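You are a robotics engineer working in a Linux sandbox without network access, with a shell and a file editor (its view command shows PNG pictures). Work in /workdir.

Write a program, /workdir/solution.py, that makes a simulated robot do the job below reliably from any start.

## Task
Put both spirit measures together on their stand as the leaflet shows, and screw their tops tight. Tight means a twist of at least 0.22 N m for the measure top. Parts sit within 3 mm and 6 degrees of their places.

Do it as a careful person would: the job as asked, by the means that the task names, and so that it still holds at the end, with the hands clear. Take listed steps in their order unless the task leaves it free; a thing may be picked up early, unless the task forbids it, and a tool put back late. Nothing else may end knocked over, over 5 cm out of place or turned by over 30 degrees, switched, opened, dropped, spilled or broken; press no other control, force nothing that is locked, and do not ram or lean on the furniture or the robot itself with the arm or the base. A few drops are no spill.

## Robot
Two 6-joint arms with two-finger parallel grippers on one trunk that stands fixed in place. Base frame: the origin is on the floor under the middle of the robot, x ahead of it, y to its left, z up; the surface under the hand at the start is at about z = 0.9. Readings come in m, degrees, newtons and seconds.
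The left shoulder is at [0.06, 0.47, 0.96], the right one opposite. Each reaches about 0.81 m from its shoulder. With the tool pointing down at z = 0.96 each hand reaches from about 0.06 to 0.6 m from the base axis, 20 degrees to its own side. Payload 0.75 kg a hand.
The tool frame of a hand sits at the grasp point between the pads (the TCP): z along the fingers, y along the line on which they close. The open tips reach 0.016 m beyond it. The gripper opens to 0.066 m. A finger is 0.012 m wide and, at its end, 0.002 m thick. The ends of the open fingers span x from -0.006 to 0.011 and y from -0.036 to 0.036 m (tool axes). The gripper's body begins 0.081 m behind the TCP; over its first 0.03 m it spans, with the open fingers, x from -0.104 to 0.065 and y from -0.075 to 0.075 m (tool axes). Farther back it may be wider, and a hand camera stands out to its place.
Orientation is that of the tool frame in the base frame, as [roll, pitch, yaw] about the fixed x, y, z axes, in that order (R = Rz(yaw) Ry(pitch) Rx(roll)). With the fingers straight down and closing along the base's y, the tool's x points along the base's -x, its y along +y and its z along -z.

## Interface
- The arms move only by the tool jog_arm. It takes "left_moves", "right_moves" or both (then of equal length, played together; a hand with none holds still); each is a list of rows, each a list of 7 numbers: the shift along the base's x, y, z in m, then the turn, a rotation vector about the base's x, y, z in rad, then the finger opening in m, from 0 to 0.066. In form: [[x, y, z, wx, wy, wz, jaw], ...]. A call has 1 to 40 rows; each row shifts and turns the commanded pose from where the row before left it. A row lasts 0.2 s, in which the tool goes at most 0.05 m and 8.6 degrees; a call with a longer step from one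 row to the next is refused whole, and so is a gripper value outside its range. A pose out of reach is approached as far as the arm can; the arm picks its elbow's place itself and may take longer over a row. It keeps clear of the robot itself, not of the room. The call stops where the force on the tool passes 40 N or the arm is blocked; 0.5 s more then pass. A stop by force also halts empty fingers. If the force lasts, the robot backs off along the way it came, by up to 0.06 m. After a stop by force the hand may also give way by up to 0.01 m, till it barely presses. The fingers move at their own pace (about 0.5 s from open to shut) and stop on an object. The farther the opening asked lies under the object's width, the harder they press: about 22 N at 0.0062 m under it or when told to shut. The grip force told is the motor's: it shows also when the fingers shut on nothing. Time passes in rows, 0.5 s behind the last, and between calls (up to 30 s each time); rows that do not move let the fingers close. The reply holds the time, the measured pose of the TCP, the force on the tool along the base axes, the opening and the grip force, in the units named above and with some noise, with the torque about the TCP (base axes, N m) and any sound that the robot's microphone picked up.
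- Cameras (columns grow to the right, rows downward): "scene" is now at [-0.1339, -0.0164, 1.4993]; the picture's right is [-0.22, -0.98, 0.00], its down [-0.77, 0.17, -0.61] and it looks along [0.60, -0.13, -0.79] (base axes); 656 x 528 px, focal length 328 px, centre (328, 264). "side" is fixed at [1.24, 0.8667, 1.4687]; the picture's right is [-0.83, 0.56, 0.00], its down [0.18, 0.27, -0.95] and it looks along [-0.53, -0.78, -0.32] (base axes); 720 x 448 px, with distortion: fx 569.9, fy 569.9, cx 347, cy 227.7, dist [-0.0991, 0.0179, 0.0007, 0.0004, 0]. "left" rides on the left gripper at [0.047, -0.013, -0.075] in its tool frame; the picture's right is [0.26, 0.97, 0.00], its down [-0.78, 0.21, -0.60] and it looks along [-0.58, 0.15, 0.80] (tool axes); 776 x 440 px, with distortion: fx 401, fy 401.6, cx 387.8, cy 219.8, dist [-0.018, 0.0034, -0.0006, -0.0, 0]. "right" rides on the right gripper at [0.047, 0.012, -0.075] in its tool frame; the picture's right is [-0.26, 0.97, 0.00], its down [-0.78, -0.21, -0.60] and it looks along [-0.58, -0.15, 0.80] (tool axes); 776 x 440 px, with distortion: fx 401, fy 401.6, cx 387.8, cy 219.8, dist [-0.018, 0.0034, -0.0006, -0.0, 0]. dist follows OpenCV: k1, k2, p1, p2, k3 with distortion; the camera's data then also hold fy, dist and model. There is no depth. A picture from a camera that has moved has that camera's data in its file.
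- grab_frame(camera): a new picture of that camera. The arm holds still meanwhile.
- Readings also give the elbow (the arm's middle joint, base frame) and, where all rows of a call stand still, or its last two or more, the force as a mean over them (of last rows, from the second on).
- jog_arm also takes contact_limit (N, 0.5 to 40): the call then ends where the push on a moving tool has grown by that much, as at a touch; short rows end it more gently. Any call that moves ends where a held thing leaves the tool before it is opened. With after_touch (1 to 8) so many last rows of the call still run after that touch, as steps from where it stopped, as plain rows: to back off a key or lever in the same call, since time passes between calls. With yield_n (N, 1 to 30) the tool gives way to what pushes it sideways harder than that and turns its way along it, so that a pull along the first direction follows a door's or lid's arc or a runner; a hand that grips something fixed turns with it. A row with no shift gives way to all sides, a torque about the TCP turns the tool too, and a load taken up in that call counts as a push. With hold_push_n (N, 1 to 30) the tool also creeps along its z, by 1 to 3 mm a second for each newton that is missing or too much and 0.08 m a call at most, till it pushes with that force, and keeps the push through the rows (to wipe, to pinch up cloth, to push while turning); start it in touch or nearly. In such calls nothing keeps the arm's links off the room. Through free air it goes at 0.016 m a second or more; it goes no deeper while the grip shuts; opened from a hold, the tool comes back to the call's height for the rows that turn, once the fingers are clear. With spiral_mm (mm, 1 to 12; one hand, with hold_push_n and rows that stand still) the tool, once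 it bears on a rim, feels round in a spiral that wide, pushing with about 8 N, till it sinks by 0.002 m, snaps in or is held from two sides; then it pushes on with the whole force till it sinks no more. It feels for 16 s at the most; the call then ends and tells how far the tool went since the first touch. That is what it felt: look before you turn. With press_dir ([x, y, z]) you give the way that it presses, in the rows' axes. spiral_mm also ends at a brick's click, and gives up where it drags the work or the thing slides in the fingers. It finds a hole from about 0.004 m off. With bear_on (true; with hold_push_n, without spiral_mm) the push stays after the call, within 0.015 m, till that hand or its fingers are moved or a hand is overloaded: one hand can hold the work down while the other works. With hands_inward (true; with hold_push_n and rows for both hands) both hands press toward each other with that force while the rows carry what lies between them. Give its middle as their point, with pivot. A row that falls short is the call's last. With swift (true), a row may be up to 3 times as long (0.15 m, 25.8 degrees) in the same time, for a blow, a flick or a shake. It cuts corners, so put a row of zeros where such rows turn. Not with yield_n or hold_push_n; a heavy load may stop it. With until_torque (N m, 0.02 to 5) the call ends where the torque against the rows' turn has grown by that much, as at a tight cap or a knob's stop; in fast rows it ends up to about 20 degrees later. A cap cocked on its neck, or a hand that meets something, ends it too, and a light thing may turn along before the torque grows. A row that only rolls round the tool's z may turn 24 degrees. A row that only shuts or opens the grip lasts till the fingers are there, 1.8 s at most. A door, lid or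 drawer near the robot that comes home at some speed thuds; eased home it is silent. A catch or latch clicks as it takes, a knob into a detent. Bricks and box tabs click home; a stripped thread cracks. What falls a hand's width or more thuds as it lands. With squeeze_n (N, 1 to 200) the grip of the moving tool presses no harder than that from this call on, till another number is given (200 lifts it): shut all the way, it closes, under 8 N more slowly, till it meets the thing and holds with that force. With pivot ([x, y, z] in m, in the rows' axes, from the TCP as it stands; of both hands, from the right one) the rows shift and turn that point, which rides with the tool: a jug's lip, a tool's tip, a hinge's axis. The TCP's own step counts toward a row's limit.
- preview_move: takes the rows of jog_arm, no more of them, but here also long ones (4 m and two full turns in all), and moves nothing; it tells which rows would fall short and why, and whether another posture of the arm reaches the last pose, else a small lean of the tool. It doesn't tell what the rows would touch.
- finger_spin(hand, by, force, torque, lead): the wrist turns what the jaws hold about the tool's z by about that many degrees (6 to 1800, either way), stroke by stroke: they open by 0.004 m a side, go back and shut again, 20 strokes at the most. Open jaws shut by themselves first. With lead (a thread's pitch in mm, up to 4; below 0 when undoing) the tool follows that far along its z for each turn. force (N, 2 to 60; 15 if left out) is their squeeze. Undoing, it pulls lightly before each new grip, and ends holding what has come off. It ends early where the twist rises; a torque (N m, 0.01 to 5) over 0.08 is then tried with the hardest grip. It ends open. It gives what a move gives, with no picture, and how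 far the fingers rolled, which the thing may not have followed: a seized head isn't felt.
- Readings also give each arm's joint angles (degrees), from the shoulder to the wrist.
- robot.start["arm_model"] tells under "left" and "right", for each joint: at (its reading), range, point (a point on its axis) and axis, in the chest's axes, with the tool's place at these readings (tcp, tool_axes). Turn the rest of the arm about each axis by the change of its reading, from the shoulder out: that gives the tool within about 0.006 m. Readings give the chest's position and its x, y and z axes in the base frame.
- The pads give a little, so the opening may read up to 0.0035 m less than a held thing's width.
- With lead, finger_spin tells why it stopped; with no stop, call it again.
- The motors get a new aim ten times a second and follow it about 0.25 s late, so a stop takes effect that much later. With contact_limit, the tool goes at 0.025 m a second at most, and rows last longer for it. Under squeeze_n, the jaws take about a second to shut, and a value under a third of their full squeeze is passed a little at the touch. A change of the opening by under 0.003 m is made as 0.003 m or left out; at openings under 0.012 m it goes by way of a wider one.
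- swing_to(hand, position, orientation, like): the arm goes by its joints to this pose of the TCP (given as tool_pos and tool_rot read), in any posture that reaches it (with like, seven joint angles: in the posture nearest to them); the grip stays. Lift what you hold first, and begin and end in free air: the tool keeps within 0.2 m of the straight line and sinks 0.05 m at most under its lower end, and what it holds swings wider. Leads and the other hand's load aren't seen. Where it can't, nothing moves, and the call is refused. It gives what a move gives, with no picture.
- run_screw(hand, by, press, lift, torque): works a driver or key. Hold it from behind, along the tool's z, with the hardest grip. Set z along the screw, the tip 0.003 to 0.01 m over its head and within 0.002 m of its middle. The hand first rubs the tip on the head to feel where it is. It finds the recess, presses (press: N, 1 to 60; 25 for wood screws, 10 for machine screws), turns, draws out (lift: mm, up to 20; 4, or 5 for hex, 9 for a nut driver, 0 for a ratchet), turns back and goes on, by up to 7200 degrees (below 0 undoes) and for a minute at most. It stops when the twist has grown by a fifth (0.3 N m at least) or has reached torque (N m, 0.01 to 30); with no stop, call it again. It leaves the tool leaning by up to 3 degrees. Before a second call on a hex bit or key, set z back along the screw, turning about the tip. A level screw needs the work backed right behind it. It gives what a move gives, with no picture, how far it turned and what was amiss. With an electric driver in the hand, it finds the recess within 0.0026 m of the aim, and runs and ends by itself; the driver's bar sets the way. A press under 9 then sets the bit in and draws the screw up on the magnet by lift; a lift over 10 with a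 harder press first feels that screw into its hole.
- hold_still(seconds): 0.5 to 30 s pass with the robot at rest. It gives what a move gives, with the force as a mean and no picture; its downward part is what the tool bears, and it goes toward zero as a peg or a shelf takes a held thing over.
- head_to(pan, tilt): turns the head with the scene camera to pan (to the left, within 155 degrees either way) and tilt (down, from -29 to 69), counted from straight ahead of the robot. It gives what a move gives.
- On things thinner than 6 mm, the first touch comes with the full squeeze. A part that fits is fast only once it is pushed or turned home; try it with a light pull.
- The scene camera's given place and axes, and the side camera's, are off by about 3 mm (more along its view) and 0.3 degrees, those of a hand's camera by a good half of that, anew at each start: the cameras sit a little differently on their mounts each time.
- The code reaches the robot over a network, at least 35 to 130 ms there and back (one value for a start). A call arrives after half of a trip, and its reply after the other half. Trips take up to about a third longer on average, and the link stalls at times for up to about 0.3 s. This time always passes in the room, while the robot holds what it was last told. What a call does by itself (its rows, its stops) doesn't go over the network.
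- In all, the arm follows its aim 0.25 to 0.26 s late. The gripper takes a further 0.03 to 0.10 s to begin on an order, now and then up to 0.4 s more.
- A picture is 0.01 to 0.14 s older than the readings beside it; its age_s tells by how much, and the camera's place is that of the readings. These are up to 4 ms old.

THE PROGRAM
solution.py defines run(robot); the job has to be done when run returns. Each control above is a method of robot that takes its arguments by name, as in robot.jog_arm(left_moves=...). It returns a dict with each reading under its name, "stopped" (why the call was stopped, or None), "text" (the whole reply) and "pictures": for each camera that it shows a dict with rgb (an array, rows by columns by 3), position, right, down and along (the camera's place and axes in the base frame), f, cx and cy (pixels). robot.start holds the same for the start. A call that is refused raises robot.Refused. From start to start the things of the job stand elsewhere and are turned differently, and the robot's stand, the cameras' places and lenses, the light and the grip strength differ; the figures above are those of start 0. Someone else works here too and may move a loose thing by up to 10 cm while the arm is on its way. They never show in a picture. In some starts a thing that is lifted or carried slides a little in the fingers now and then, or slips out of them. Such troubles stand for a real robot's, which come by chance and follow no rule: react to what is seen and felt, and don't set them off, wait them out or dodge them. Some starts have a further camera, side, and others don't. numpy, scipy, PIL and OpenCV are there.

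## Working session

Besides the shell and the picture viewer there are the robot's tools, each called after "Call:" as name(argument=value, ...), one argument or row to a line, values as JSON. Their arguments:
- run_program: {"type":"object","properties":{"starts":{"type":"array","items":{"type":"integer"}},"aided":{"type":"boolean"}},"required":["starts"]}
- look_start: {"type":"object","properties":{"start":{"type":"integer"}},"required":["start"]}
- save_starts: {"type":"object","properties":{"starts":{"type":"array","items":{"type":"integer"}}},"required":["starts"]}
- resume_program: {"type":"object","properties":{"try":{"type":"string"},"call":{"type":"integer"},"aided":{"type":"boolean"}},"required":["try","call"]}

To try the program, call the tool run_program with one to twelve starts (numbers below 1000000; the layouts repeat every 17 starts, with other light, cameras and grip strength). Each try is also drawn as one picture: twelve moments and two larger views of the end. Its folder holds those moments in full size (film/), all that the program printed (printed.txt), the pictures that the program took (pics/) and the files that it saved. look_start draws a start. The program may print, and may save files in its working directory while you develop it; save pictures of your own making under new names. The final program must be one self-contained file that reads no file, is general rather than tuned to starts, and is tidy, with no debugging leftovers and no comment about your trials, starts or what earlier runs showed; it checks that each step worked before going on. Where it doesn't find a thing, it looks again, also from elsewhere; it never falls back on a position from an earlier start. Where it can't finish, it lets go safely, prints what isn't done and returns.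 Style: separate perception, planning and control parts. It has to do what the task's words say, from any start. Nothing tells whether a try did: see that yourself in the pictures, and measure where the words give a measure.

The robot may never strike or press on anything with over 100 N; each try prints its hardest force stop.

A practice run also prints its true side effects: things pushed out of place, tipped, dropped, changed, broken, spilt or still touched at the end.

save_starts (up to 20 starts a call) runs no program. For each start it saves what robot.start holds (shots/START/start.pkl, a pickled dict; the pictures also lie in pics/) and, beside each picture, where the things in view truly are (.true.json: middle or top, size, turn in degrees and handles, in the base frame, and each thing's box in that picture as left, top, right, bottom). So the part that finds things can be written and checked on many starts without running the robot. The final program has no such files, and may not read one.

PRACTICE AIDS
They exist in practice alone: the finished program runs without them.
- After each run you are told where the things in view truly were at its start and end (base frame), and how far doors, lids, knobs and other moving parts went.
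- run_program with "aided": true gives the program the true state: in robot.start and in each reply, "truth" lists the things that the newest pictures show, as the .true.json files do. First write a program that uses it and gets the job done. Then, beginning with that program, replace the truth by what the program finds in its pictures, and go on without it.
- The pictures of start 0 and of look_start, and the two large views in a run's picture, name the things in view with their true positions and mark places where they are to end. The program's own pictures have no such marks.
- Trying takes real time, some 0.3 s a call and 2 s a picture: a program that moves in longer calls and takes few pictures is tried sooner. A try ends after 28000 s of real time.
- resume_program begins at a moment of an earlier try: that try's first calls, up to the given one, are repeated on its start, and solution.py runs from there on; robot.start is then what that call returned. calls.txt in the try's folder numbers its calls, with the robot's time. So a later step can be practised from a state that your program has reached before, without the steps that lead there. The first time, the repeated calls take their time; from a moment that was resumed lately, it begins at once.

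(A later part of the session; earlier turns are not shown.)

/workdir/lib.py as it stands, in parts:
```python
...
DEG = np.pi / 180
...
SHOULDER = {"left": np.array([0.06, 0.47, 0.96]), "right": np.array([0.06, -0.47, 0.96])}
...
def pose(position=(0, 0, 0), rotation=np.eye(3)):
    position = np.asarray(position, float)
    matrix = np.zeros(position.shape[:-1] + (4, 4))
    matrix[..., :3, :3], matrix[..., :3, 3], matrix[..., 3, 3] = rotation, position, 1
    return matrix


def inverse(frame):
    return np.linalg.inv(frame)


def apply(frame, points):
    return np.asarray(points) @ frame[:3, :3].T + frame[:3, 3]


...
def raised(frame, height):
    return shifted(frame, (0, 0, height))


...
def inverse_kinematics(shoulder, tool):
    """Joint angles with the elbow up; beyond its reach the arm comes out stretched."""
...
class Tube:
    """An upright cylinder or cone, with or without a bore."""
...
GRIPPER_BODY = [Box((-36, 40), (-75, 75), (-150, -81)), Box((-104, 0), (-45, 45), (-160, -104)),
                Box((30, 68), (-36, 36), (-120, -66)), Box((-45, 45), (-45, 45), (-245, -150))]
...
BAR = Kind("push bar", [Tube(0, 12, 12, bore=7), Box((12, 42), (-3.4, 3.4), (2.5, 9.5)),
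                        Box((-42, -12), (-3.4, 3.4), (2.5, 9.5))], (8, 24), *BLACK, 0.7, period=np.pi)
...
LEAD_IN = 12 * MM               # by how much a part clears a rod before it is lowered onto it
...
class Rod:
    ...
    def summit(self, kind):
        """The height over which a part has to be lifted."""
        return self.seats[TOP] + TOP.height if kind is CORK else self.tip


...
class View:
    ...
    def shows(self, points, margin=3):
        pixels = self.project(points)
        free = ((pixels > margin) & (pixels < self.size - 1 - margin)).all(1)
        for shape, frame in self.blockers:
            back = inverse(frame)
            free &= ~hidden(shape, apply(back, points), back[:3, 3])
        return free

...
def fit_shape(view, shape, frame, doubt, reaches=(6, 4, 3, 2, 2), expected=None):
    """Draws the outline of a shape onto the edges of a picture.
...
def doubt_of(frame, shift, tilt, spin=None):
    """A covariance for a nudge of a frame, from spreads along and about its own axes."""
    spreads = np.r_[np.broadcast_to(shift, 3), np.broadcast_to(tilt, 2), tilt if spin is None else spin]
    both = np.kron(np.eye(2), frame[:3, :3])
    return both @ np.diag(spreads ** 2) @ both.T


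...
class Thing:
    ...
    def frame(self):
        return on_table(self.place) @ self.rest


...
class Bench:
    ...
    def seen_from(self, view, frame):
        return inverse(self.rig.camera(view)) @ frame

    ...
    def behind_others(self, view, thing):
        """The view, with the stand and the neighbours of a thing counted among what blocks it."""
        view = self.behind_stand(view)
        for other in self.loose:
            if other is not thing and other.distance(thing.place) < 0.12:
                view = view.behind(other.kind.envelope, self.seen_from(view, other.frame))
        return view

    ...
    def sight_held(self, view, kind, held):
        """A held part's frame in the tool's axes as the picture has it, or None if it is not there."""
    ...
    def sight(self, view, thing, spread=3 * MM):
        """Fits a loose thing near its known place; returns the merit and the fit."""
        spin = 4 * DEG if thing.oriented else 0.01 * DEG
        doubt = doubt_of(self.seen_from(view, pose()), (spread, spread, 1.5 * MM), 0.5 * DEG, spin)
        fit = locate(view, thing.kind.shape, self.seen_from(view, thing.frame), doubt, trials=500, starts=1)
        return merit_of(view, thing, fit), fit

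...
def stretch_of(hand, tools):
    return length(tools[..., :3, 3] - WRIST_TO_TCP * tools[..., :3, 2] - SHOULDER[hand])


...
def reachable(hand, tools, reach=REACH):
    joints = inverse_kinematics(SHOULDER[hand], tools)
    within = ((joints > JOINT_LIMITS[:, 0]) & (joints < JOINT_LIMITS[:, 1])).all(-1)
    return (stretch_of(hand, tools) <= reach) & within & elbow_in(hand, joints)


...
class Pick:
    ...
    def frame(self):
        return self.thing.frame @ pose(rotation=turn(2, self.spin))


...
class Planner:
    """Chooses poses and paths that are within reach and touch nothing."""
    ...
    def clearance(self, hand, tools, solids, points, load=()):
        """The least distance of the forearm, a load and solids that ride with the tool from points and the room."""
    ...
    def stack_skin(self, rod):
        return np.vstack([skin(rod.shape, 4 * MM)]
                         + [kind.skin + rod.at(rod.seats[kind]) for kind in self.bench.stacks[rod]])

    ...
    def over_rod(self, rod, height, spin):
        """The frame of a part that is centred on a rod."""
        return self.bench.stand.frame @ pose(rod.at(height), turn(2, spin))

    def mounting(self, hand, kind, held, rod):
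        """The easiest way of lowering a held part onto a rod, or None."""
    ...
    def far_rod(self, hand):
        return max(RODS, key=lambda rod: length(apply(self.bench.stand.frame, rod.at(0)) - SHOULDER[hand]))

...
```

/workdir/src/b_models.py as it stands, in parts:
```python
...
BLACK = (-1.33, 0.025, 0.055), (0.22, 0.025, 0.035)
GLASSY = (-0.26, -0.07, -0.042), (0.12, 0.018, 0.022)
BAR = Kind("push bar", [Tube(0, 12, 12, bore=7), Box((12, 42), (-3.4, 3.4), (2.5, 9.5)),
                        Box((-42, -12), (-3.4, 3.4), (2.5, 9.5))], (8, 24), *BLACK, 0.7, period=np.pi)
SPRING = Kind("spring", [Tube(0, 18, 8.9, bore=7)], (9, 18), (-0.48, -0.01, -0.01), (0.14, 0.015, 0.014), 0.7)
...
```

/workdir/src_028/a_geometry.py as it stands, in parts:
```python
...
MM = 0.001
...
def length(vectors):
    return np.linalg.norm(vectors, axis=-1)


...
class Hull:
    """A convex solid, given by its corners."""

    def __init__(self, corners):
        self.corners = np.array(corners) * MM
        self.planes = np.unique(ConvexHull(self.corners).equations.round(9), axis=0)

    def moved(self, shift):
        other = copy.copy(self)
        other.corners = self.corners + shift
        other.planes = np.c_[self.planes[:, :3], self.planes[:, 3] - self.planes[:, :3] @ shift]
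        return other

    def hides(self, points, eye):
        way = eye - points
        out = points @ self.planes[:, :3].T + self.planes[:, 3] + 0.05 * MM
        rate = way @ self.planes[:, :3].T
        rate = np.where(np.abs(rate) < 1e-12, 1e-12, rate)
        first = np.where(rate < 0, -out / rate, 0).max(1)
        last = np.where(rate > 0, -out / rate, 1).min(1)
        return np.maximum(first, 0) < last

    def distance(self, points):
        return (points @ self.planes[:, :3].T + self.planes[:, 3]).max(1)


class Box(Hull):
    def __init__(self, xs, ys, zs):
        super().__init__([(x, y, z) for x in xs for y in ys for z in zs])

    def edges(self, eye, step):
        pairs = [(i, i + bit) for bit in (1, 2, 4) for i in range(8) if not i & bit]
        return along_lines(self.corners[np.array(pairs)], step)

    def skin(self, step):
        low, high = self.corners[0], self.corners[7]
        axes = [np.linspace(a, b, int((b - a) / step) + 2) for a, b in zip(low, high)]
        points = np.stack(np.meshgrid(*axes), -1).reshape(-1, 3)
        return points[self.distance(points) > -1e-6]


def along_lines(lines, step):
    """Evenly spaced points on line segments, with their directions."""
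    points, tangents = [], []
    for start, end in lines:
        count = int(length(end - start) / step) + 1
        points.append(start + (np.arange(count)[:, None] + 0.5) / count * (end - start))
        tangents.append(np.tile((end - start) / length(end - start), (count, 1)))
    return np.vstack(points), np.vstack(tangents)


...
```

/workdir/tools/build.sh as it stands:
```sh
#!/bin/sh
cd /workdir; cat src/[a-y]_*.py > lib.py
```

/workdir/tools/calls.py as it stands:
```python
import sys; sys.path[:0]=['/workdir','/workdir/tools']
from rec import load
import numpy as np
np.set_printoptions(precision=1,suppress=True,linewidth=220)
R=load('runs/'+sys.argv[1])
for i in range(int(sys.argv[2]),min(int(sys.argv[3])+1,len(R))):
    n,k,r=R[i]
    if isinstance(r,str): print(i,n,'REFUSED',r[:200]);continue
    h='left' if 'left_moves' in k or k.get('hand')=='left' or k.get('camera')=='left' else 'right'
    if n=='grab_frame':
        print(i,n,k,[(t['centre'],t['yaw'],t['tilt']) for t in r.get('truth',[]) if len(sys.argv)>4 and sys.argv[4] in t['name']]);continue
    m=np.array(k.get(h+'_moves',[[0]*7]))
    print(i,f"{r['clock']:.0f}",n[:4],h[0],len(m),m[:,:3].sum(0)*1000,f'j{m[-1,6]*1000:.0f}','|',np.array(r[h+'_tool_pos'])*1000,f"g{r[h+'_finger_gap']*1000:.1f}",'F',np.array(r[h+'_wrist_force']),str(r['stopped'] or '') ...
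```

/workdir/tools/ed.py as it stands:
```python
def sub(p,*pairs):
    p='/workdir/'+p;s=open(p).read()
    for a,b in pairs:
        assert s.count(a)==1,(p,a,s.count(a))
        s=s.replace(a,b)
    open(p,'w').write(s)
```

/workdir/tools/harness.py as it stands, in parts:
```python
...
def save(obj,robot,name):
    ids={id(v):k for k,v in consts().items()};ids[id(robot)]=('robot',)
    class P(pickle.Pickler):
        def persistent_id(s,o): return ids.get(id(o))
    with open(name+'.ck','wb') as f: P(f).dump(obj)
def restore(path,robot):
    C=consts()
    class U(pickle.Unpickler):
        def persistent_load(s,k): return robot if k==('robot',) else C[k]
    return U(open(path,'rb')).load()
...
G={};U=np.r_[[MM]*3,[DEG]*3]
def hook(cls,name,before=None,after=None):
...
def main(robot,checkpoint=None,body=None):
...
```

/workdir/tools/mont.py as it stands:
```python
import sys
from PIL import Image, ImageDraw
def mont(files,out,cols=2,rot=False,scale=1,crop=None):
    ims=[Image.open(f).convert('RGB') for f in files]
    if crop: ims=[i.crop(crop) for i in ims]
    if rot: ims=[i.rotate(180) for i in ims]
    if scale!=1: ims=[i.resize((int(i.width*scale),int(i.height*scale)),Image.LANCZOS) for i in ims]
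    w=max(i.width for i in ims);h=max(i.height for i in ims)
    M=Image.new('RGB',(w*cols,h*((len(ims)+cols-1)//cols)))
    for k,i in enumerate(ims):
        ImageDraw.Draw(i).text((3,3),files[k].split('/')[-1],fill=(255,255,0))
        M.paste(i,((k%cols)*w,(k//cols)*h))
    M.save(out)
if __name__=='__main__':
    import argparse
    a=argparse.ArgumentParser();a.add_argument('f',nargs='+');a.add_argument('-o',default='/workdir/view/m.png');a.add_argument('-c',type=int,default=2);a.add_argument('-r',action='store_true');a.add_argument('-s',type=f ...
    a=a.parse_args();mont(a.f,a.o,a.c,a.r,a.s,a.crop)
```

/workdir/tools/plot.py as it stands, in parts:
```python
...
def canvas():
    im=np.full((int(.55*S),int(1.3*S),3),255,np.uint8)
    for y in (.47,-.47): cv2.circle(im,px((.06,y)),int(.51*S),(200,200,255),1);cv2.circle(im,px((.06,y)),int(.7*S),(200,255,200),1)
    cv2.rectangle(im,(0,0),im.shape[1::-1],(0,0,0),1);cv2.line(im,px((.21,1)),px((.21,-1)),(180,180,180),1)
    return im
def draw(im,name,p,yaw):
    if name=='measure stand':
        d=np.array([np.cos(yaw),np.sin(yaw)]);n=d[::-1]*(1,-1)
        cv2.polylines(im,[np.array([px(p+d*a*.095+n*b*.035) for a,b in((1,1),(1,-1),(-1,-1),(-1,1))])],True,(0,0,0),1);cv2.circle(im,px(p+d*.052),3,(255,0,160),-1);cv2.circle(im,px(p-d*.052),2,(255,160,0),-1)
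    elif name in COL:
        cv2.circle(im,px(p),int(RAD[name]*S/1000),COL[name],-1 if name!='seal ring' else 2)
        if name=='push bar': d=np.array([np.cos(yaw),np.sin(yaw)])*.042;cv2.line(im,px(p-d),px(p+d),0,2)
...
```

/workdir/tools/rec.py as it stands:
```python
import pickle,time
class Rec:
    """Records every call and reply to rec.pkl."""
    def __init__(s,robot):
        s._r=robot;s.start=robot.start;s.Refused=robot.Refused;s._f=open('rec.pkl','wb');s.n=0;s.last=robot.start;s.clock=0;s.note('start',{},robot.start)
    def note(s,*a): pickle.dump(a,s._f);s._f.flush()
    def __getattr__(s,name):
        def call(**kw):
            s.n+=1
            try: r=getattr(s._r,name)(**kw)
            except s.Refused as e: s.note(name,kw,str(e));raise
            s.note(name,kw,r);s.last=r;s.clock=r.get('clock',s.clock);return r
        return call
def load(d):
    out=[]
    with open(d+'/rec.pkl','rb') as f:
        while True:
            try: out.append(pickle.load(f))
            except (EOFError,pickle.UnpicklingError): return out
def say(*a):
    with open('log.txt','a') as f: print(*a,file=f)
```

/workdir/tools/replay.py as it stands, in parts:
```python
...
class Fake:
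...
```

View /tmp/m.png

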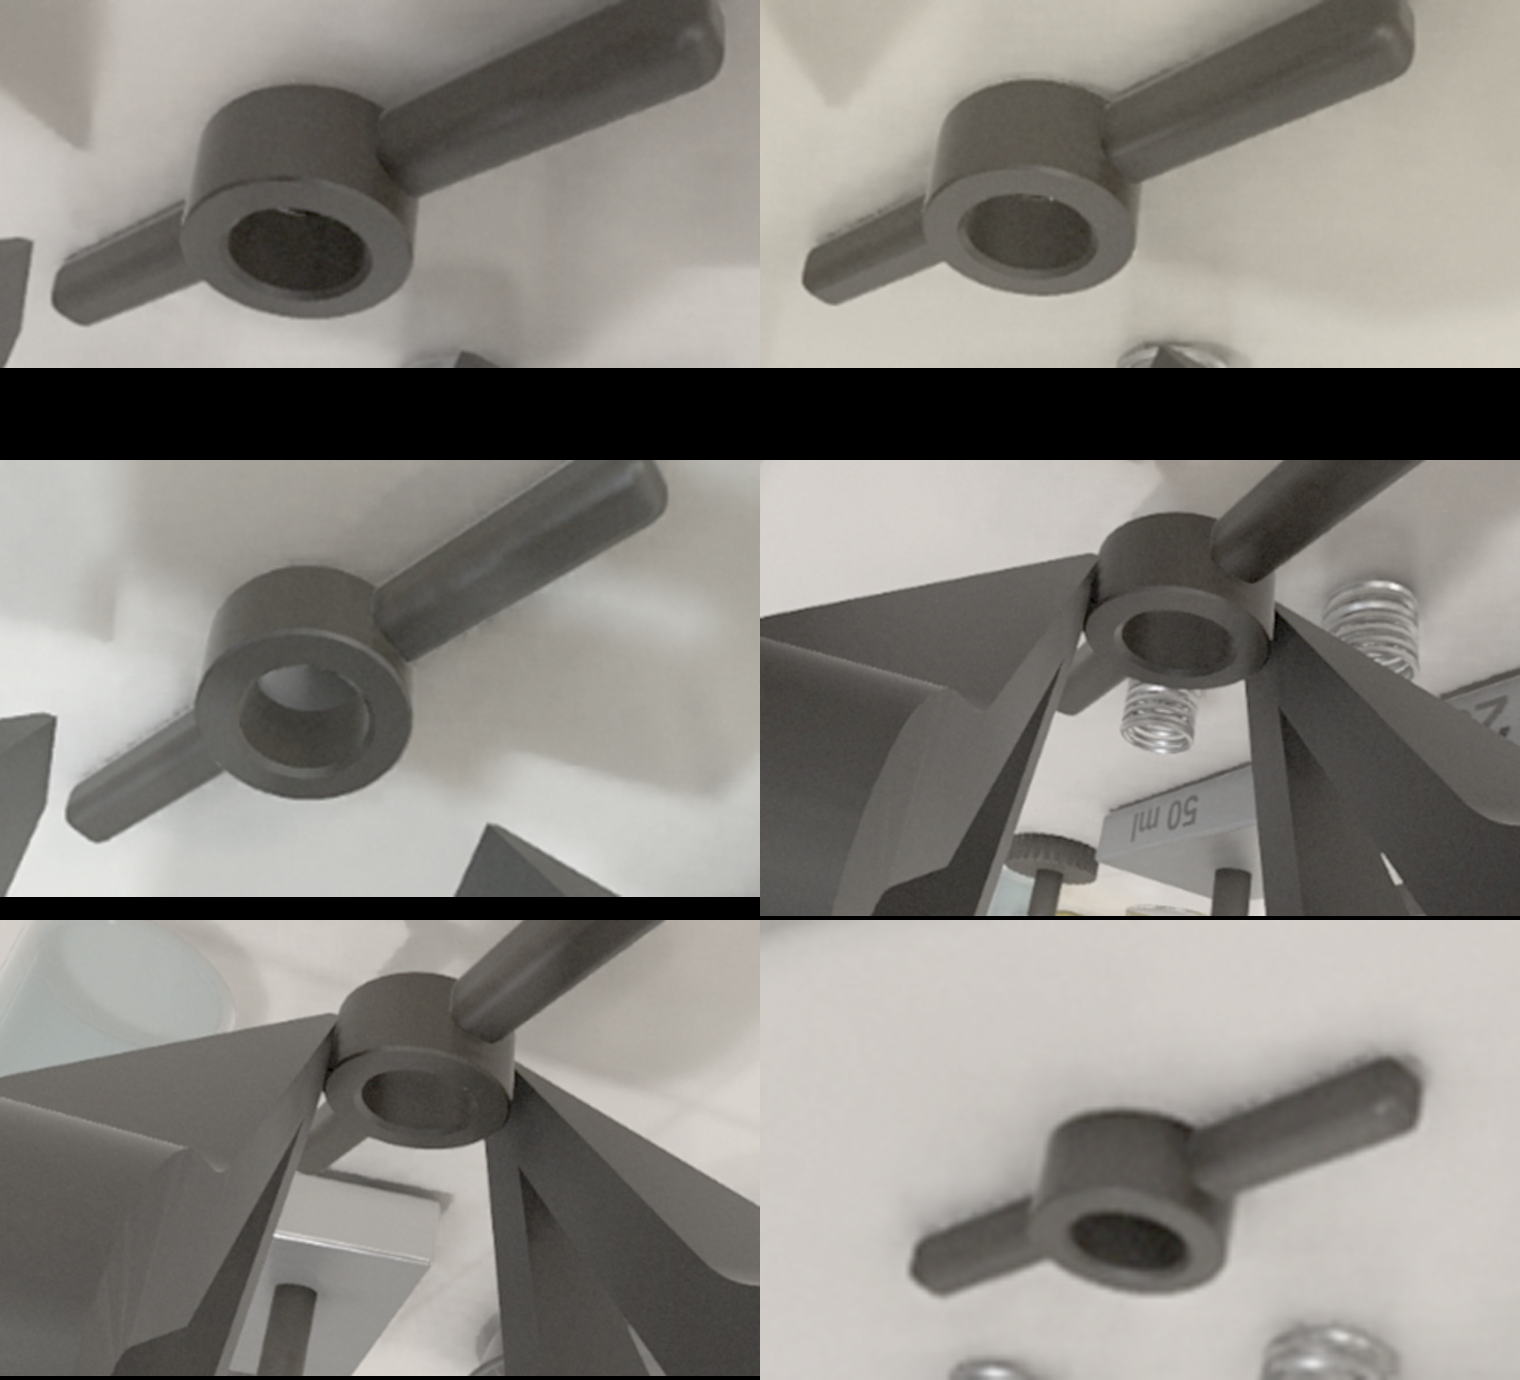

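```bash
cd /workdir; python3 - <<'E'
import sys; sys.path.insert(0,'tools')
from ed import sub
sub('src/a_geometry.py',("""    \"\"\"A convex solid, given by its corners.\"\"\"

""","""    \"\"\"A convex solid, given by its corners.\"\"\"

    rounding = 0.05 * MM

"""),("self.planes[:, 3] + 0.05 * MM","self.planes[:, 3] + self.rounding"),
("""class Box(Hull):
    def __init__""","""class Box(Hull):
    PAIRS = np.array([(i, i + bit) for bit in (1, 2, 4) for i in range(8) if not i & bit])

    def __init__"""),
("""        pairs = [(i, i + bit) for bit in (1, 2, 4) for i in range(8) if not i & bit]
        return along_lines(self.corners[np.array(pairs)], step)
""","""        return along_lines(self.corners[self.PAIRS], step)
"""),
("""def along_lines(lines, step):""","""class RoundedBox(Box):
    \"\"\"A box of which only the silhouette shows.\"\"\"

    rounding = 2.5 * MM

    def edges(self, eye, step):
        core = self.corners - np.sign(self.corners - self.corners.mean(0)) * self.rounding
        lines = core[self.PAIRS]
        normals = np.cross(lines[:, 1] - lines[:, 0], eye - lines[:, 0])
        normals *= (np.sign(((lines[:, 0] - core.mean(0)) * normals).sum(1)) / length(normals))[:, None]
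        outermost = ((core - lines[:, :1]) * normals[:, None]).sum(2).max(1) < 1e-7
        return along_lines((lines + self.rounding * normals[:, None])[outermost], step)


def along_lines(lines, step):"""))
E
sh tools/build.sh; cat tools/replay.py; cat > tools/collect.py <<'E'
"""Replays runs and collects (view, thing, ...) of every confirm / held / seat call into a pickle."""
E
ls tools
```

```text
"""Replays the replies of a recorded run to the present program (open loop), as long as the calls match in kind."""
import sys,os,pickle,resource,time; sys.path[:0]=['/workdir','/workdir/tools']
import harness,lib
class Done(BaseException): pass
class Fake:
    class Refused(Exception): pass
    def __init__(s,d,upto): s.f=open(d+'/rec.pkl','rb');s.start=pickle.load(s.f)[2];s.left=upto
    def __getattr__(s,name):
        def call(**kw):
            n,k,r=pickle.load(s.f);s.left-=1
            if n!=name or s.left<0: raise Done(n,name)
            return r
        return call
if __name__=='__main__':
    d=os.path.abspath(sys.argv[1]);os.makedirs('/tmp/rp',exist_ok=True);os.chdir('/tmp/rp');open('log.txt','w')
    try: harness.main(Fake(d,int(sys.argv[2])))
    except Done as e: print('done',e)
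    print(open('log.txt').read()[-1500:],resource.getrusage(0).ru_maxrss/1e3,'MB',time.process_time())
__pycache__
allplan.sh
arm0.py
ba.py
ba2.py
build.sh
calls.py
collect.py
dev.py
dims.py
ed.py
exp.py
fing.py
fing2.py
geo.py
harness.py
jl.py
jumps.py
kin.py
mklay.py
mont.py
moves.py
plot.py
rec.py
replay.py
simplan.py
truth.py
vis0.py
```

```bash
cd /workdir; cat > tools/collect.py <<'E'
"""collect.py runs/DIR [ck]: replays a run from its first (or given) checkpoint and saves the arguments of perception calls in /tmp/col."""
import sys,os,pickle,glob; sys.path[:0]=['/workdir','/workdir/tools']
os.environ['OMP_NUM_THREADS']=os.environ['OPENBLAS_NUM_THREADS']='1'
import harness,lib
from replay import Fake,Done
d=os.path.abspath(sys.argv[1]);name=os.path.basename(d)
ck=sys.argv[2] if len(sys.argv)>2 else os.path.basename(sorted(glob.glob(d+'/c????.ck'))[0])[:-3]
os.makedirs('/tmp/col/'+name,exist_ok=True);os.chdir('/tmp/col/'+name);open('log.txt','w')
f=Fake(d,int(sys.argv[3]) if len(sys.argv)>3 else 10**6)
for _ in range(int(ck[1:5])): pickle.load(f.f)
for m in ('confirm','sight_held','sight_mounted','review','fit_stand'):
    harness.hook(lib.Bench,m,lambda *a,m=m:harness.save((a,harness.G['robot'].last.get('truth')),harness.G['robot'],f"{m}_{harness.G['robot'].n:04d}"))
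try: harness.main(f,name+'/'+ck)
except Done as e: print('done',e)
os.remove('rec.pkl')
print(name,len(glob.glob('[crsf]*_*.ck')))
E
ls -d runs/029_* | xargs -P2 -n1 python3 tools/collect.py 2>&1 | grep -v CRASH | cut -c1-100 | tail -30; df -h /tmp /workdir | cat
```

```text
029_start120 9
029_start121 9
029_start123 9
029_start124 21
done ('grab_frame', 'jog_arm')
029_start122 21
029_start126 9
done ('grab_frame', 'jog_arm')
029_start125 18
029_start127 13
029_start128 9
029_start129 9
029_start130 11
029_start131 13
Filesystem      Size  Used Avail Use% Mounted on
/dev/vda        252G  4.7G   77G   6% /
/dev/vda        252G  4.7G   77G   6% /
```

```bash
cd /workdir; cat > /tmp/fitbar.py <<'E'
import sys,glob,os; sys.path[:0]=['/workdir','/workdir/tools']
os.environ['OMP_NUM_THREADS']=os.environ['OPENBLAS_NUM_THREADS']='1'
import harness; from lib import *; import lib
np.set_printoptions(precision=2,suppress=True)
data=[]
for f in sorted(glob.glob('/tmp/col/029*/confirm_*.ck')):
    (b,v,t),tr=harness.restore(f,None)
    if t.kind is BAR:
        v2=b.behind_others(v,t);m,fit=b.sight(v2,t)
        if fit.frame[2,3]<0.15 and fit.support>.3: data.append((v2,fit.frame,b.seen_from(v,pose())))
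data=data[::2];print(len(data))
def shape(p):
    R,H,bore,L,w,lo,hi,r=p;RoundedBox.rounding=r*MM
    return [Tube(0,H,R,bore=bore),RoundedBox((8,L),(-w,w),(lo,hi)),RoundedBox((-L,-8),(-w,w),(lo,hi))]
def score(p):
    s=shape(p)
    return np.mean([fit_shape(v,s,fr,doubt_of(T,(3*MM,3*MM,1.5*MM),.5*DEG,4*DEG),(4,3,2,2)).support for v,fr,T in data])
p=np.array([12,12,7,42,3.6,2,10,2.5]);best=score(p);print(best)
for st in (.6,.3,.15):
  for rep in range(2):
    for k in range(1,len(p)):
        for sg in (1,-1):
            q=p.copy();q[k]+=sg*st;s=score(q)
            if s>best+1e-4: best,p=s,q;break
  print(st,p,best,flush=True)
E
time python3 /tmp/fitbar.py
```

```text
11
0.5795979777290099
0.6 [12.  12.6  7.  43.2  3.6  1.4  9.4  2.5] 0.6948381301718476
0.3 [12.  12.6  7.3 42.6  3.6  1.4  9.4  2.5] 0.7060505173287092
0.15 [12.  12.6  7.3 42.6  3.6  1.4  9.4  2.5] 0.7060505173287092
real	0m27.692s
user	0m23.659s
sys	0m0.293s
```

```bash
cd /workdir; grep -E '^ *[0-9]+ +[0-9]+ ' runs/029_start124/log.txt | sed -n 3,14p | cut -c1-150; grep -E '^ *[0-9]+ +[0-9]+ ' runs/029_start125/log.txt | sed -n 10,22p | cut -c1-150; grep -E '^ *[0-9]+ +[0-9]+ ' runs/029_start122/log.txt | awk '$1>=176' | cut -c1-150
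```

```text
  29    65 pick push bar left [350.5   5.5] [-6.9 30. ]
  32   103   see 0.77 [ 0.7 -2.5 -0.4] 
  34   106   see 0.73 [-0.9  1.4  1.1] 
  39   114   held 0.44 0.46 [ 0.  -0.1 -0.6  1.1 -1.9  1.3] gap 23.4
  41   120   held 0.50 0.51 [ 0.1  0.1 -0.1  0.1 -0.2 -0.3] gap 23.4
  43   124   let go z 0.2 gap 23.4
  45   126   down [378.8 210.6]
  47   130   stand 2mm sup 0.77 share 0.89 off 2.0 yaw -0.2
  47   130 !! Setback put_on the part could not be put on as it was held
  47   130   draw back
  49   132 pick push bar left [378.8 210.6] [ 1.4 35. ]
  51   137   see 0.92 [-0.2  0.1 -0.4] 
  50   134 ?? search push bar
  52   138    found after 1 [(array([424.8, 214.7, 142.9]), [1.0, 0.0]), (array([272.7,  44.2,  66.9]), [1.0, 0.0])]
  52   138 pick push bar left [424.8 214.7] [33.8 10. ]
  54   146   see 0.87 [ 0.6 -0.2 -0.1] 
  56   149   see 0.68 [ 0.   0.2 -0.1] 
  61   156   held 0.53 0.54 [ 0.4  0.2  0.4  2.1 -3.3  0. ] gap 23.1
  63   159   held 0.54 0.55 [ 0.1 -0.   0.   0.6 -1.2 -0.8] gap 23.1
  65   162   let go z 1.4 gap 23.3
  67   164   down [409.8 239.4]
  69   168   stand 2mm sup 0.86 share 0.85 off 0.3 yaw 0.1
  69   168 !! Setback put_on the part could not be put on as it was held
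  69   168   draw back
  71   171 pick push bar left [272.4  43.5] [-13.5  20. ]
 176   374   let go z 0.8 gap 43.7
 178   376   down [443.3 -11.9]
 178   376 drag left 25 ml [ 11.1 -89.3   0. ]
 181   389   stand 2mm sup 0.76 share 1.00 off 0.3 yaw -0.1
 193   417 !! Setback drag the stand is not where it was
 193   417   draw back
 193   417 drag right 50 ml [ -64.5 -101.2    0. ]
 195   432   stand 2mm sup 0.84 share 0.96 off 6.1 yaw -0.6
 195   432   dragged [  -5.    -3.4 -360.6]
 195   432 drag right 50 ml [ -64.4 -101.2    0. ]
 197   434   stand 2mm sup 0.87 share 0.95 off 0.7 yaw -0.2
 208   455   stand 2mm sup 0.36 share 0.93 off 2.2 yaw 1.4
 208   455   stand 10mm sup 0.88 share 0.96 off 17.7 yaw 10.6
 208   455   dragged [ -51.6 -102.4  -12.8]
 208   455 drag right 50 ml [ -65.6 -100.5    0. ]
 210   458   stand 2mm sup 0.89 share 0.96 off 0.3 yaw 0.0
 220   479   stand 2mm sup 0.85 share 0.98 off 6.8 yaw 3.3
 220   479   dragged [ -56.2 -102.6  -14.2]
 220   479 drag right 50 ml [ -1.8 -29.9   0. ]
 222   481   stand 2mm sup 0.86 share 0.99 off 0.2 yaw 0.0
 232   500   stand 2mm sup 0.85 share 0.94 off 1.7 yaw 1.2
 232   500   dragged [ -6.  -26.8   2.8]
 232   500 == push bar 25 ml
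 232   500 pick plunger left [519.8 303.2] [ 0. 35.]
 235   518   see 0.96 [ 1.4 -1.2  0.6] 
 237   521   see 0.99 [ 0.7 -0.5  0.9] 
 242   529 !! Setback pick_up the fingers have missed the part
 242   529   draw back
 244   534 pick plunger left [521.2 302.4] [ 0. 35.]
 246   546 !! review: moved near [521.2 302.4]
 246   546 !! Setback pick_up something has been moved near the hand
 246   546   draw back
 248   550 pick short chamber left [493.1 211. ] [ 0. 35.]
 250   561   see 0.97 [-0.3  0.6  1.1] 
 252   564   see 1.19 [-0.6 -0.7  2. ] 
 259   574   held 0.52 0.54 [-0.6  0.8  1.7 -0.   0.3  0. ] gap 39.9
 261   579   held 0.46 0.48 [-0.3 -0.1  0.6  0.5 -1.  -0. ] gap 39.8
 263   582   let go z 1.5 gap 39.8
 265   586   down [533.   10.9]
 265   586 pick plunger left [488.3 313.3] [30.2 35. ]
 267   599   see 0.88 [0.1 0.7 0.1] 
 269   602   see 0.85 [-1.2  0.6  0.3] 
 276   611   held 0.75 0.75 [ 1.3  0.1  2.2 -0.7 -2.   0. ] gap 20.3
 278   616   held 0.61 0.62 [ 0.1  0.2  0.1 -0.1  1.5 -0. ] gap 20.3
 280   620   let go z 1.0 gap 20.3
 282   623   down [432.4  38.1]
 282   623 !! Stuck advance no push bar can be brought to the 25 ml rod
 283   638 end cpu 184
```

```bash
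cd /workdir; python3 - <<'E'
import sys; sys.path.insert(0,'tools')
from ed import sub
sub('src/b_models.py',("""[Tube(0, 12, 12, bore=7), Box((12, 42), (-3.4, 3.4), (2.5, 9.5)),
                        Box((-42, -12), (-3.4, 3.4), (2.5, 9.5))], (8, 24), *BLACK, 0.7, period=np.pi)""",
"""[Tube(0, 12.5, 12, bore=7.3), RoundedBox((8, 42.5), (-3.6, 3.6), (1.5, 9.5)),
                        RoundedBox((-42.5, -8), (-3.6, 3.6), (1.5, 9.5))], (8, 24), *BLACK, period=np.pi)"""))
E
sh tools/build.sh; python3 tools/calls.py runs/029_start122 236 243 | cut -c1-220; cat tools/plot.py | head -40; cat tools/simplan.py
```

```text
import sys; sys.path[:0]=['/workdir','/workdir/tools']
import numpy as np,cv2,pickle,os
from truth import things
COL={'push bar':(0,0,0),'spring':(120,120,120),'valve body':(120,0,0),'seal ring':(0,0,255),'plunger':(0,160,160),'short chamber':(255,160,0),'tall chamber':(255,0,160),'measure top':(0,120,0),'cork collar':(30,110,180)}
RAD={'push bar':12,'spring':9,'valve body':21,'seal ring':21,'plunger':11,'short chamber':20,'tall chamber':20,'measure top':22,'cork collar':12}
S=400
def px(p): return (int((0.55-p[1])*S),int((0.72-p[0])*S))
def canvas():
    im=np.full((int(.55*S),int(1.3*S),3),255,np.uint8)
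    for y in (.47,-.47): cv2.circle(im,px((.06,y)),int(.51*S),(200,200,255),1);cv2.circle(im,px((.06,y)),int(.7*S),(200,255,200),1)
    cv2.rectangle(im,(0,0),im.shape[1::-1],(0,0,0),1);cv2.line(im,px((.21,1)),px((.21,-1)),(180,180,180),1)
    return im
def draw(im,name,p,yaw):
    if name=='measure stand':
        d=np.array([np.cos(yaw),np.sin(yaw)]);n=d[::-1]*(1,-1)
        cv2.polylines(im,[np.array([px(p+d*a*.095+n*b*.035) for a,b in((1,1),(1,-1),(-1,-1),(-1,1))])],True,(0,0,0),1);cv2.circle(im,px(p+d*.052),3,(255,0,160),-1);cv2.circle(im,px(p-d*.052),2,(255,160,0),-1)
    elif name in COL:
        cv2.circle(im,px(p),int(RAD[name]*S/1000),COL[name],-1 if name!='seal ring' else 2)
        if name=='push bar': d=np.array([np.cos(yaw),np.sin(yaw)])*.042;cv2.line(im,px(p-d),px(p+d),0,2)
if __name__=='__main__':
    ims=[]
    for s in range(18):
        im=canvas()
        if s<12:
            e,st,L=pickle.load(open(f'view/lay{s}.pkl','rb'))
            for n,p in L+[('measure stand',st)]: draw(im,n,p[:2],p[2])
        elif s<17:
            for t in things(s): draw(im,t['name'],np.array(t['centre'][:2]),np.radians(t['yaw']))
        cv2.putText(im,str(s),(4,16),0,.6,(0,0,0),1);ims.append(im)
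    cv2.imwrite('view/m.png',np.vstack([np.hstack(ims[i:i+3]) for i in range(0,18,3)]))
"""Runs the job's decisions offline, with an arm that always succeeds."""
import sys; sys.path[:0]=['/workdir','/workdir/tools']
from lib import *
from truth import things
import os,pickle,time,plot
K={k.name:k for k in PARTS}
class Fake(Job):
    def __init__(s,b):
        s.bench=b;s.planner=Planner(b);s.log=[];s.arms={};s.rig=s;s.sightings=[]
    def survey(s): s.main=s.planner.main_hand()
    def look_at_stand(s,h): pass
    def pick_up(s,p): s.bench.loose.remove(p.thing);return p
    def set_down(s,p,spots):
        t=p.thing;f=s.planner.setting_down(p.hand,t.kind,inverse(p.grasp),spots[0]);cv2.arrowedLine(im,plot.px(t.place),plot.px(spots[0]),(255,0,0),1,tipLength=.1);s.bench.loose.append(Thing(t.kind,place_of(f),UPRIGHT));s.log.append('f'+p.hand[0])
    def put_on(s,p,rod):
        k=p.thing.kind;m=s.planner.mounting(p.hand,k,inverse(p.grasp),rod);s.bench.stacks[rod].append(k);s.log.append(f'{p.hand[0].upper()}{np.arccos(-p.grasp[2,2])/DEG:.0f}'+(f'^{(m.release-rod.seats[k])/MM:.0f}' if m.release>rod.seats[k] else ''))
    def drag(s,rod,hand,way,shift):
        h=s.planner.haul(s.main);T=way[-1];rel=abs(wrap(np.arctan2(shift[1],shift[0])-np.arctan2(-T[0,1],T[1,1])))
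        s.log.append(f'D{hand[0]}{length(shift)/MM:.0f}@{rel/DEG:.0f}'+'!'*len(s.planner.in_the_way(h)));s.bench.dragged(rod,shift[:2]);plot.draw(im,'measure stand',s.bench.stand.place[:2],s.bench.stand.place[2])
    def draw_back(s): s.log.append('BACK')
for s in map(int,sys.argv[1:]):
    b=Bench(None);t0=time.time()
    if s<12:
        e,st,L=pickle.load(open(f'view/lay{s}.pkl','rb'));b.stand=Thing(STAND,st,UPRIGHT);b.loose=[Thing(K[n],p,rests_of(K[n])[0]) for n,p in L]
    else:
        T=things(s);pl=lambda t:np.r_[t['centre'][:2],t['yaw']*DEG]
        b.stand=[Thing(STAND,pl(t),UPRIGHT) for t in T if 'stand' in t['name']][0];b.loose=[Thing(K[t['name']],pl(t),rests_of(K[t['name']])[0]) for t in T if t['name'] in K]
    class All:
        hand=None;told=pose((0,0,0))
        def tints_at(s,p): return 0*p
        def shows(s,p): return np.ones(len(p),bool)
    b.rig=type('R',(),{'camera':lambda s,v:pose()})();b.chart([All()]);b.span=max([b.span]+[abs(t.place[1])+.065 for t in b.loose])
    if s<12:
        u=cKDTree(pickle.load(open(f'view/chart{s}.pkl','rb'))[1]);m=u.query(b.bare)[0]<.003;b.bare,b.unknown=b.bare[~m],np.vstack([b.unknown,b.bare[m]])
    b._note_holders();im=plot.canvas()
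    for p in b.bare: im[plot.px(p)[::-1]]=(0,200,0)
    for t in b.loose+[b.stand]: plot.draw(im,t.kind.name,t.place[:2],t.place[2])
    if 'SEED' in os.environ:
        rng=np.random.default_rng(int(os.environ['SEED'])+s);b.stand.place[2]+=np.pi*rng.integers(2)
    j=Fake(b);have={k:len(b.of_kind(k)) for k in PARTS};b.missing=lambda k:0;mount=j.mount
    def tolerant(k,r):
        if k in b.stacks[r]: return
        if not b.of_kind(k): b.stacks[r].append(k);j.log.append('-');return
        try: mount(k,r)
        except Stuck:
            if k is BAR and not any(b.stacks.values()): j.log.append('nobar');raise
            j.log.append('FAIL:'+k.name);b.stacks[r].append(k)
    j.mount=tolerant
    try: j.work()
    except Stuck as e: j.log.append('STUCK '+str(e))
    print(s,' '.join(j.log),f'{time.time()-t0:.0f}s',flush=True);cv2.putText(im,str(s),(4,16),0,.6,(0,0,0),1);cv2.imwrite(f'view/plan{s}.png',im)Traceback (most recent call last):
  File "/workdir/tools/calls.py", line 5, in <module>
    R=load('runs/'+sys.argv[1])
  File "/workdir/tools/rec.py", line 16, in load
    with open(d+'/rec.pkl','rb') as f:
         ~~~~^^^^^^^^^^^^^^^^^^^
FileNotFoundError: [Errno 2] No such file or directory: 'runs/runs/029_start122/rec.pkl'
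```

```bash
cd /workdir; python3 tools/calls.py 029_start122 236 243 | cut -c1-220; cat > tools/state.py <<'E'
"""state.py DIR/cNNNN: draws the bench of a checkpoint."""
import sys; sys.path[:0]=['/workdir','/workdir/tools']
import harness,plot; from lib import *
def load(p): return harness.restore('/workdir/runs/'+p+'.ck',None)
def picture(j,S=1000):
    plot.S=S;b=j.bench;im=plot.canvas()
    for p in b.bare: cv2.circle(im,plot.px(p),1,(0,200,0),-1)
    for t in b.loose+[b.stand]: plot.draw(im,t.kind.name,t.place[:2],t.place[2])
    return im
if __name__=='__main__': cv2.imwrite('/tmp/m.png',np.vstack([picture(load(p)) for p in sys.argv[1:]]))
E
python3 tools/state.py 029_start122/c0029 029_start122/c0232; python3 tools/mont.py runs/029_start122/o0237_see.jpg runs/029_start122/o0246_review.jpg runs/029_start122/o0269_see.jpg runs/029_start122/o0276_held.jpg -o /tmp/m2.png
```

```text
236 521 jog_ l 8 [106.3 -37.7 -30.7] j36 | [519.5 297.4 960.3] g35.5 F [-5.9  1.1 -0.2] 
237 grab_frame {'camera': 'left'} []
238 524 jog_ l 6 [  1.5  11.2 -35. ] j36 | [524.7 305.7 930.8] g35.5 F [ 0.8 -1.3  3.5] 
239 525 jog_ l 2 [-2.9  2.8 -2.8] j36 | [522.1 309.1 927.9] g35.5 F [-0.1  1.3  1.4] 
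240 526 jog_ l 4 [ 1.1 -1.7 -3.2] j36 | [522.4 307.  923.8] g35.5 F [ 1.2 -0.8  2.9] 
241 528 jog_ l 2 [0. 0. 0.] j0 | [522.5 308.9 922.4] g0.0 F [-0.6  0.8  1.1] 
242 529 jog_ l 2 [0. 0. 0.] j36 | [521.8 307.2 922.2] g36.0 F [-1.6  0.1  0.7] 
243 530 jog_ l 2 [0. 0. 0.] j36 | [521.8 307.3 922. ] g36.0 F [-2.2  0.2  1.3] 
```

View /tmp/m.png

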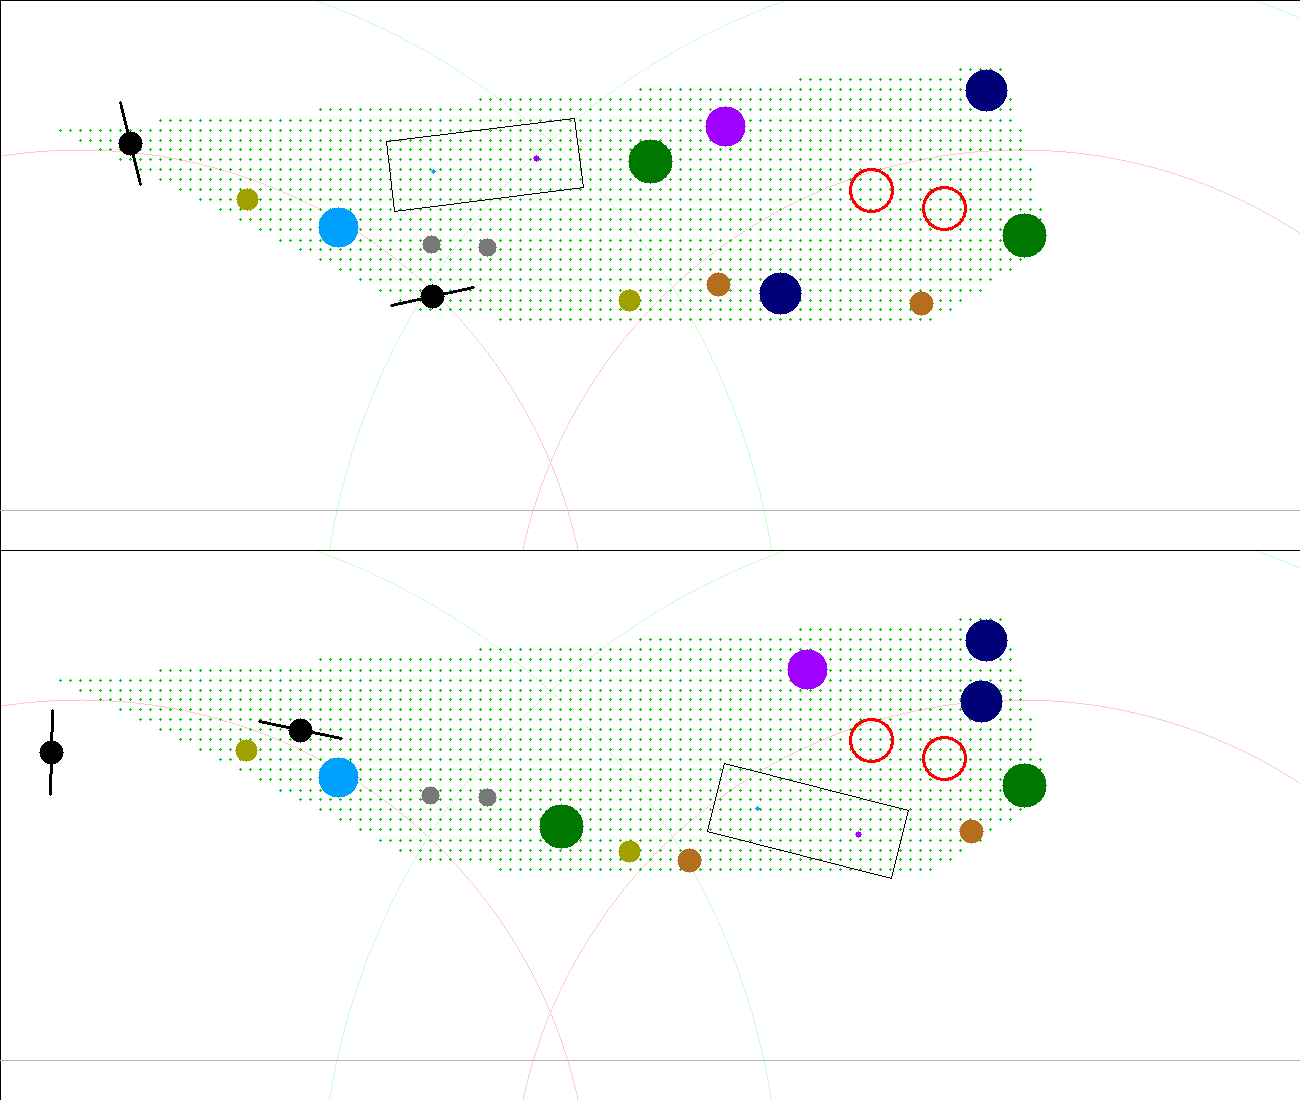

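View /tmp/m2.png

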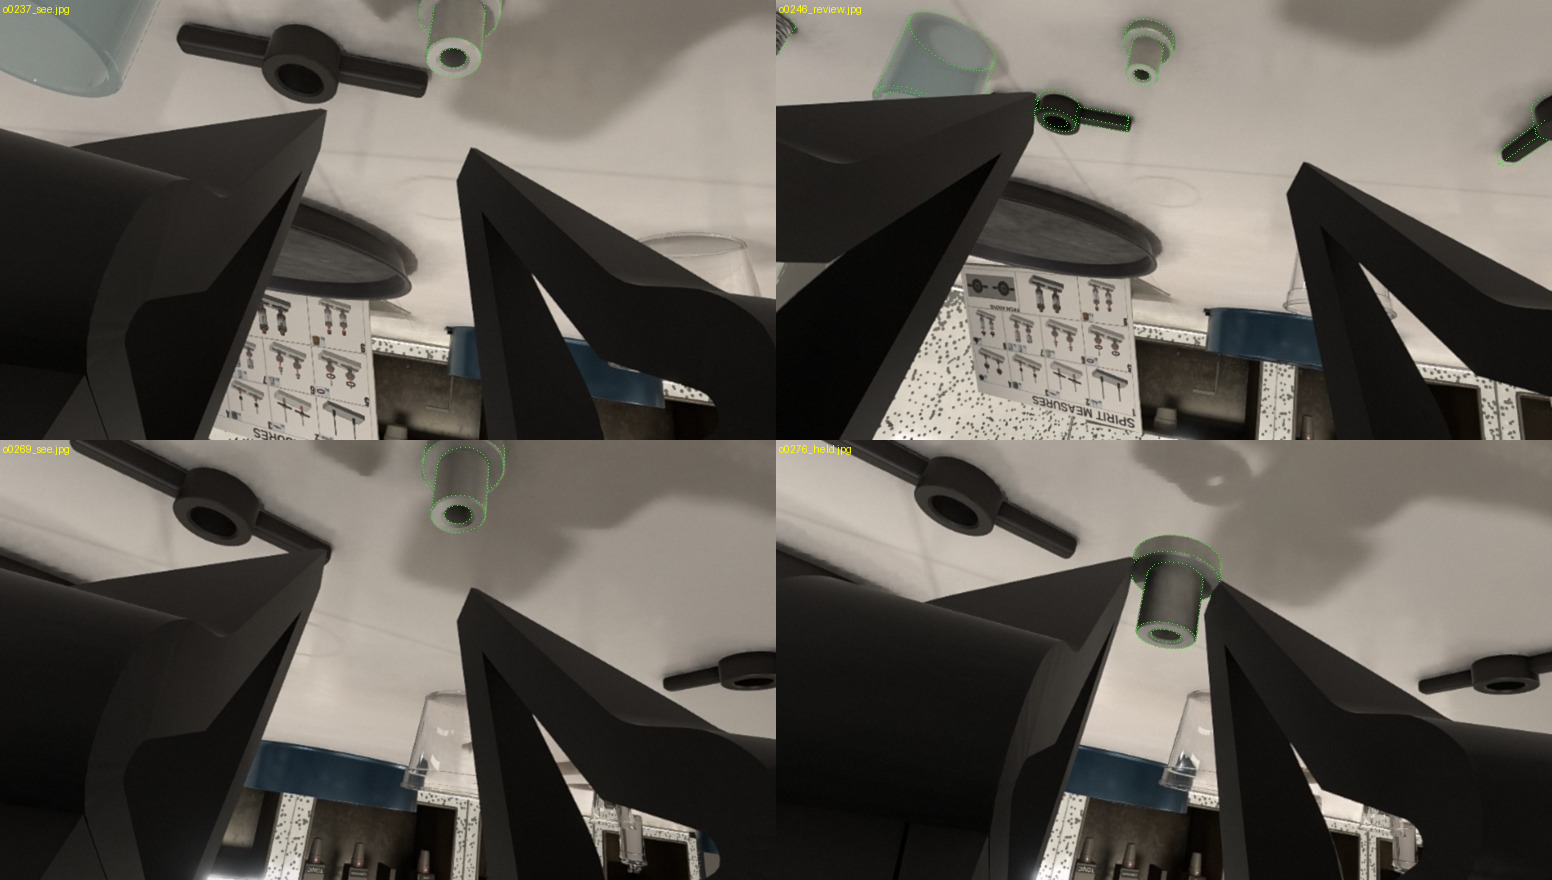

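```bash
cd /workdir; cat > /tmp/t1.py <<'E'
import sys,glob,os; sys.path[:0]=['/workdir','/workdir/tools']
import harness; from lib import *; import lib
for d,n in (('124',39),('125',61)):
    (b,v,k,h),tr=harness.restore(f'/tmp/col/029_start{d}/sight_held_{n:04d}.ck',None)
    h2=b.sight_held(v,k,h);P=Planner(b);rod=P.far_rod('right');hand='left'
    print(d,P.mounting(hand,k,h,rod) is not None,P.mounting(hand,k,h2,rod) is not None)
    for hh in (h,h2):
      for spin in (0,np.pi):
        high=P.over_rod(rod,rod.summit(k)+LEAD_IN,spin)@inverse(hh);low=P.over_rod(rod,rod.seats[k],spin)@inverse(hh)
        print('  ',reachable(hand,high),stretch_of(hand,high).round(3),(inverse_kinematics(SHOULDER[hand],high)/DEG).round(),[round(P.clearance(hand,[raised(low,z)],GRIPPER_BODY,apply(b.stand.frame,P.stack_skin(rod))),4) for z in (0,.003,.006)])
E
python3 /tmp/t1.py; grep -E '^ *[0-9]+ +[0-9]+ ' runs/029_start127/log.txt | head -5; grep -E '^ *[0-9]+ +[0-9]+ ' runs/029_start130/log.txt | head -14 | cut -c1-150; python3 tools/state.py 029_start127/c0033 029_start130/c0032; ls runs/029_start127/pics | head -30
```

```text
124 True True
   True 0.578 [-47.  45.  35.  -6.  71.  13.] [np.float64(0.0079), np.float64(0.0105), np.float64(0.0131)]
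   False 0.762 [ -50.   69.    0.    7.  140. -167.] [np.float64(0.0079), np.float64(0.0105), np.float64(0.0131)]
   True 0.579 [-47.  45.  34.  -7.  71.  15.] [np.float64(0.0085), np.float64(0.0111), np.float64(0.0136)]
   False 0.762 [ -50.   69.    0.    8.  140. -165.] [np.float64(0.0085), np.float64(0.0111), np.float64(0.0136)]
125 True False
   True 0.533 [-48.  28.  57.  -0.  84.   2.] [np.float64(-0.0036), np.float64(-0.0006), np.float64(0.0023)]
   False 0.591 [ -48.   48.   26.    0.  117. -178.] [np.float64(-0.0036), np.float64(-0.0006), np.float64(0.0023)]
   True 0.545 [-48.  32.  52.   1.  90.  -0.] [np.float64(-0.0045), np.float64(-0.0015), np.float64(0.0015)]
   False 0.579 [-48.  43.  34.  -1. 110. 180.] [np.float64(-0.0045), np.float64(-0.0015), np.float64(0.0015)]
  29    65 ?? search tall chamber
  33   102    found after 2 [(array([294.9, 249.4,  -0. ]), [1.0, 0.0])]
  33   102 survey 16 [418.6 -23.   93.6] cpu 67
  33   102 == push bar 50 ml
  33   102 pick push bar left [327.9 -10.4] [42. 30.]
  29    65 ?? search push bar
  32   101    found after 1 [(array([ 310.3, -200.3,  108.3]), [1.0, 0.0]), (array([300.9, -58. ,  54.3]), [1.0, 0.0])]
  32   101 survey 16 [454.8  -9.8 270. ] cpu 101
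  32   101 == push bar 25 ml
  32   101 pick push bar left [300.9 -58. ] [-24.3  30. ]
  34   109 !! review: moved near [300.9 -58. ]
  34   109 !! Setback pick_up something has been moved near the hand
  34   109   draw back
  36   115 pick push bar left [300.9 -58. ] [-24.3  30. ]
  38   119 !! review: moved near [300.9 -58. ]
  38   119 !! Setback pick_up something has been moved near the hand
  38   119   draw back
  40   124 pick push bar left [300.9 -58. ] [-24.3  35. ]
  42   127   see 0.79 [-0.  -0.3 -1. ] 
000_left.json
000_left.png
000_right.json
000_right.png
000_scene.json
000_scene.png
000_side.json
000_side.png
006_scene.json
006_scene.png
009_left.json
009_left.png
011_left.json
011_left.png
014_left.json
014_left.png
016_left.json
016_left.png
019_left.json
019_left.png
021_left.json
021_left.png
025_right.json
025_right.png
027_right.json
027_right.png
030_right.json
030_right.png
032_right.json
032_right.png
```

```bash
cd /workdir; python3 tools/mont.py runs/029_start130/o0034_review.jpg runs/029_start130/o0038_review.jpg $(ls runs/029_start127/pics/*png | tail -n +11 | sed -n '4,9p') -o /tmp/m2.png; ls runs/029_start127/pics/*png | xargs -n1 basename | tr '\n' ' '
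```

```text
000_left.png 000_right.png 000_scene.png 000_side.png 006_scene.png 009_left.png 011_left.png 014_left.png 016_left.png 019_left.png 021_left.png 025_right.png 027_right.png 030_right.png 032_right.png 035_right.png 037_right.png 040_right.png 042_right.png 047_left.png 049_left.png 057_right.png 061_left.png 064_left.png 074_left.png 076_left.png 097_left.png 
```

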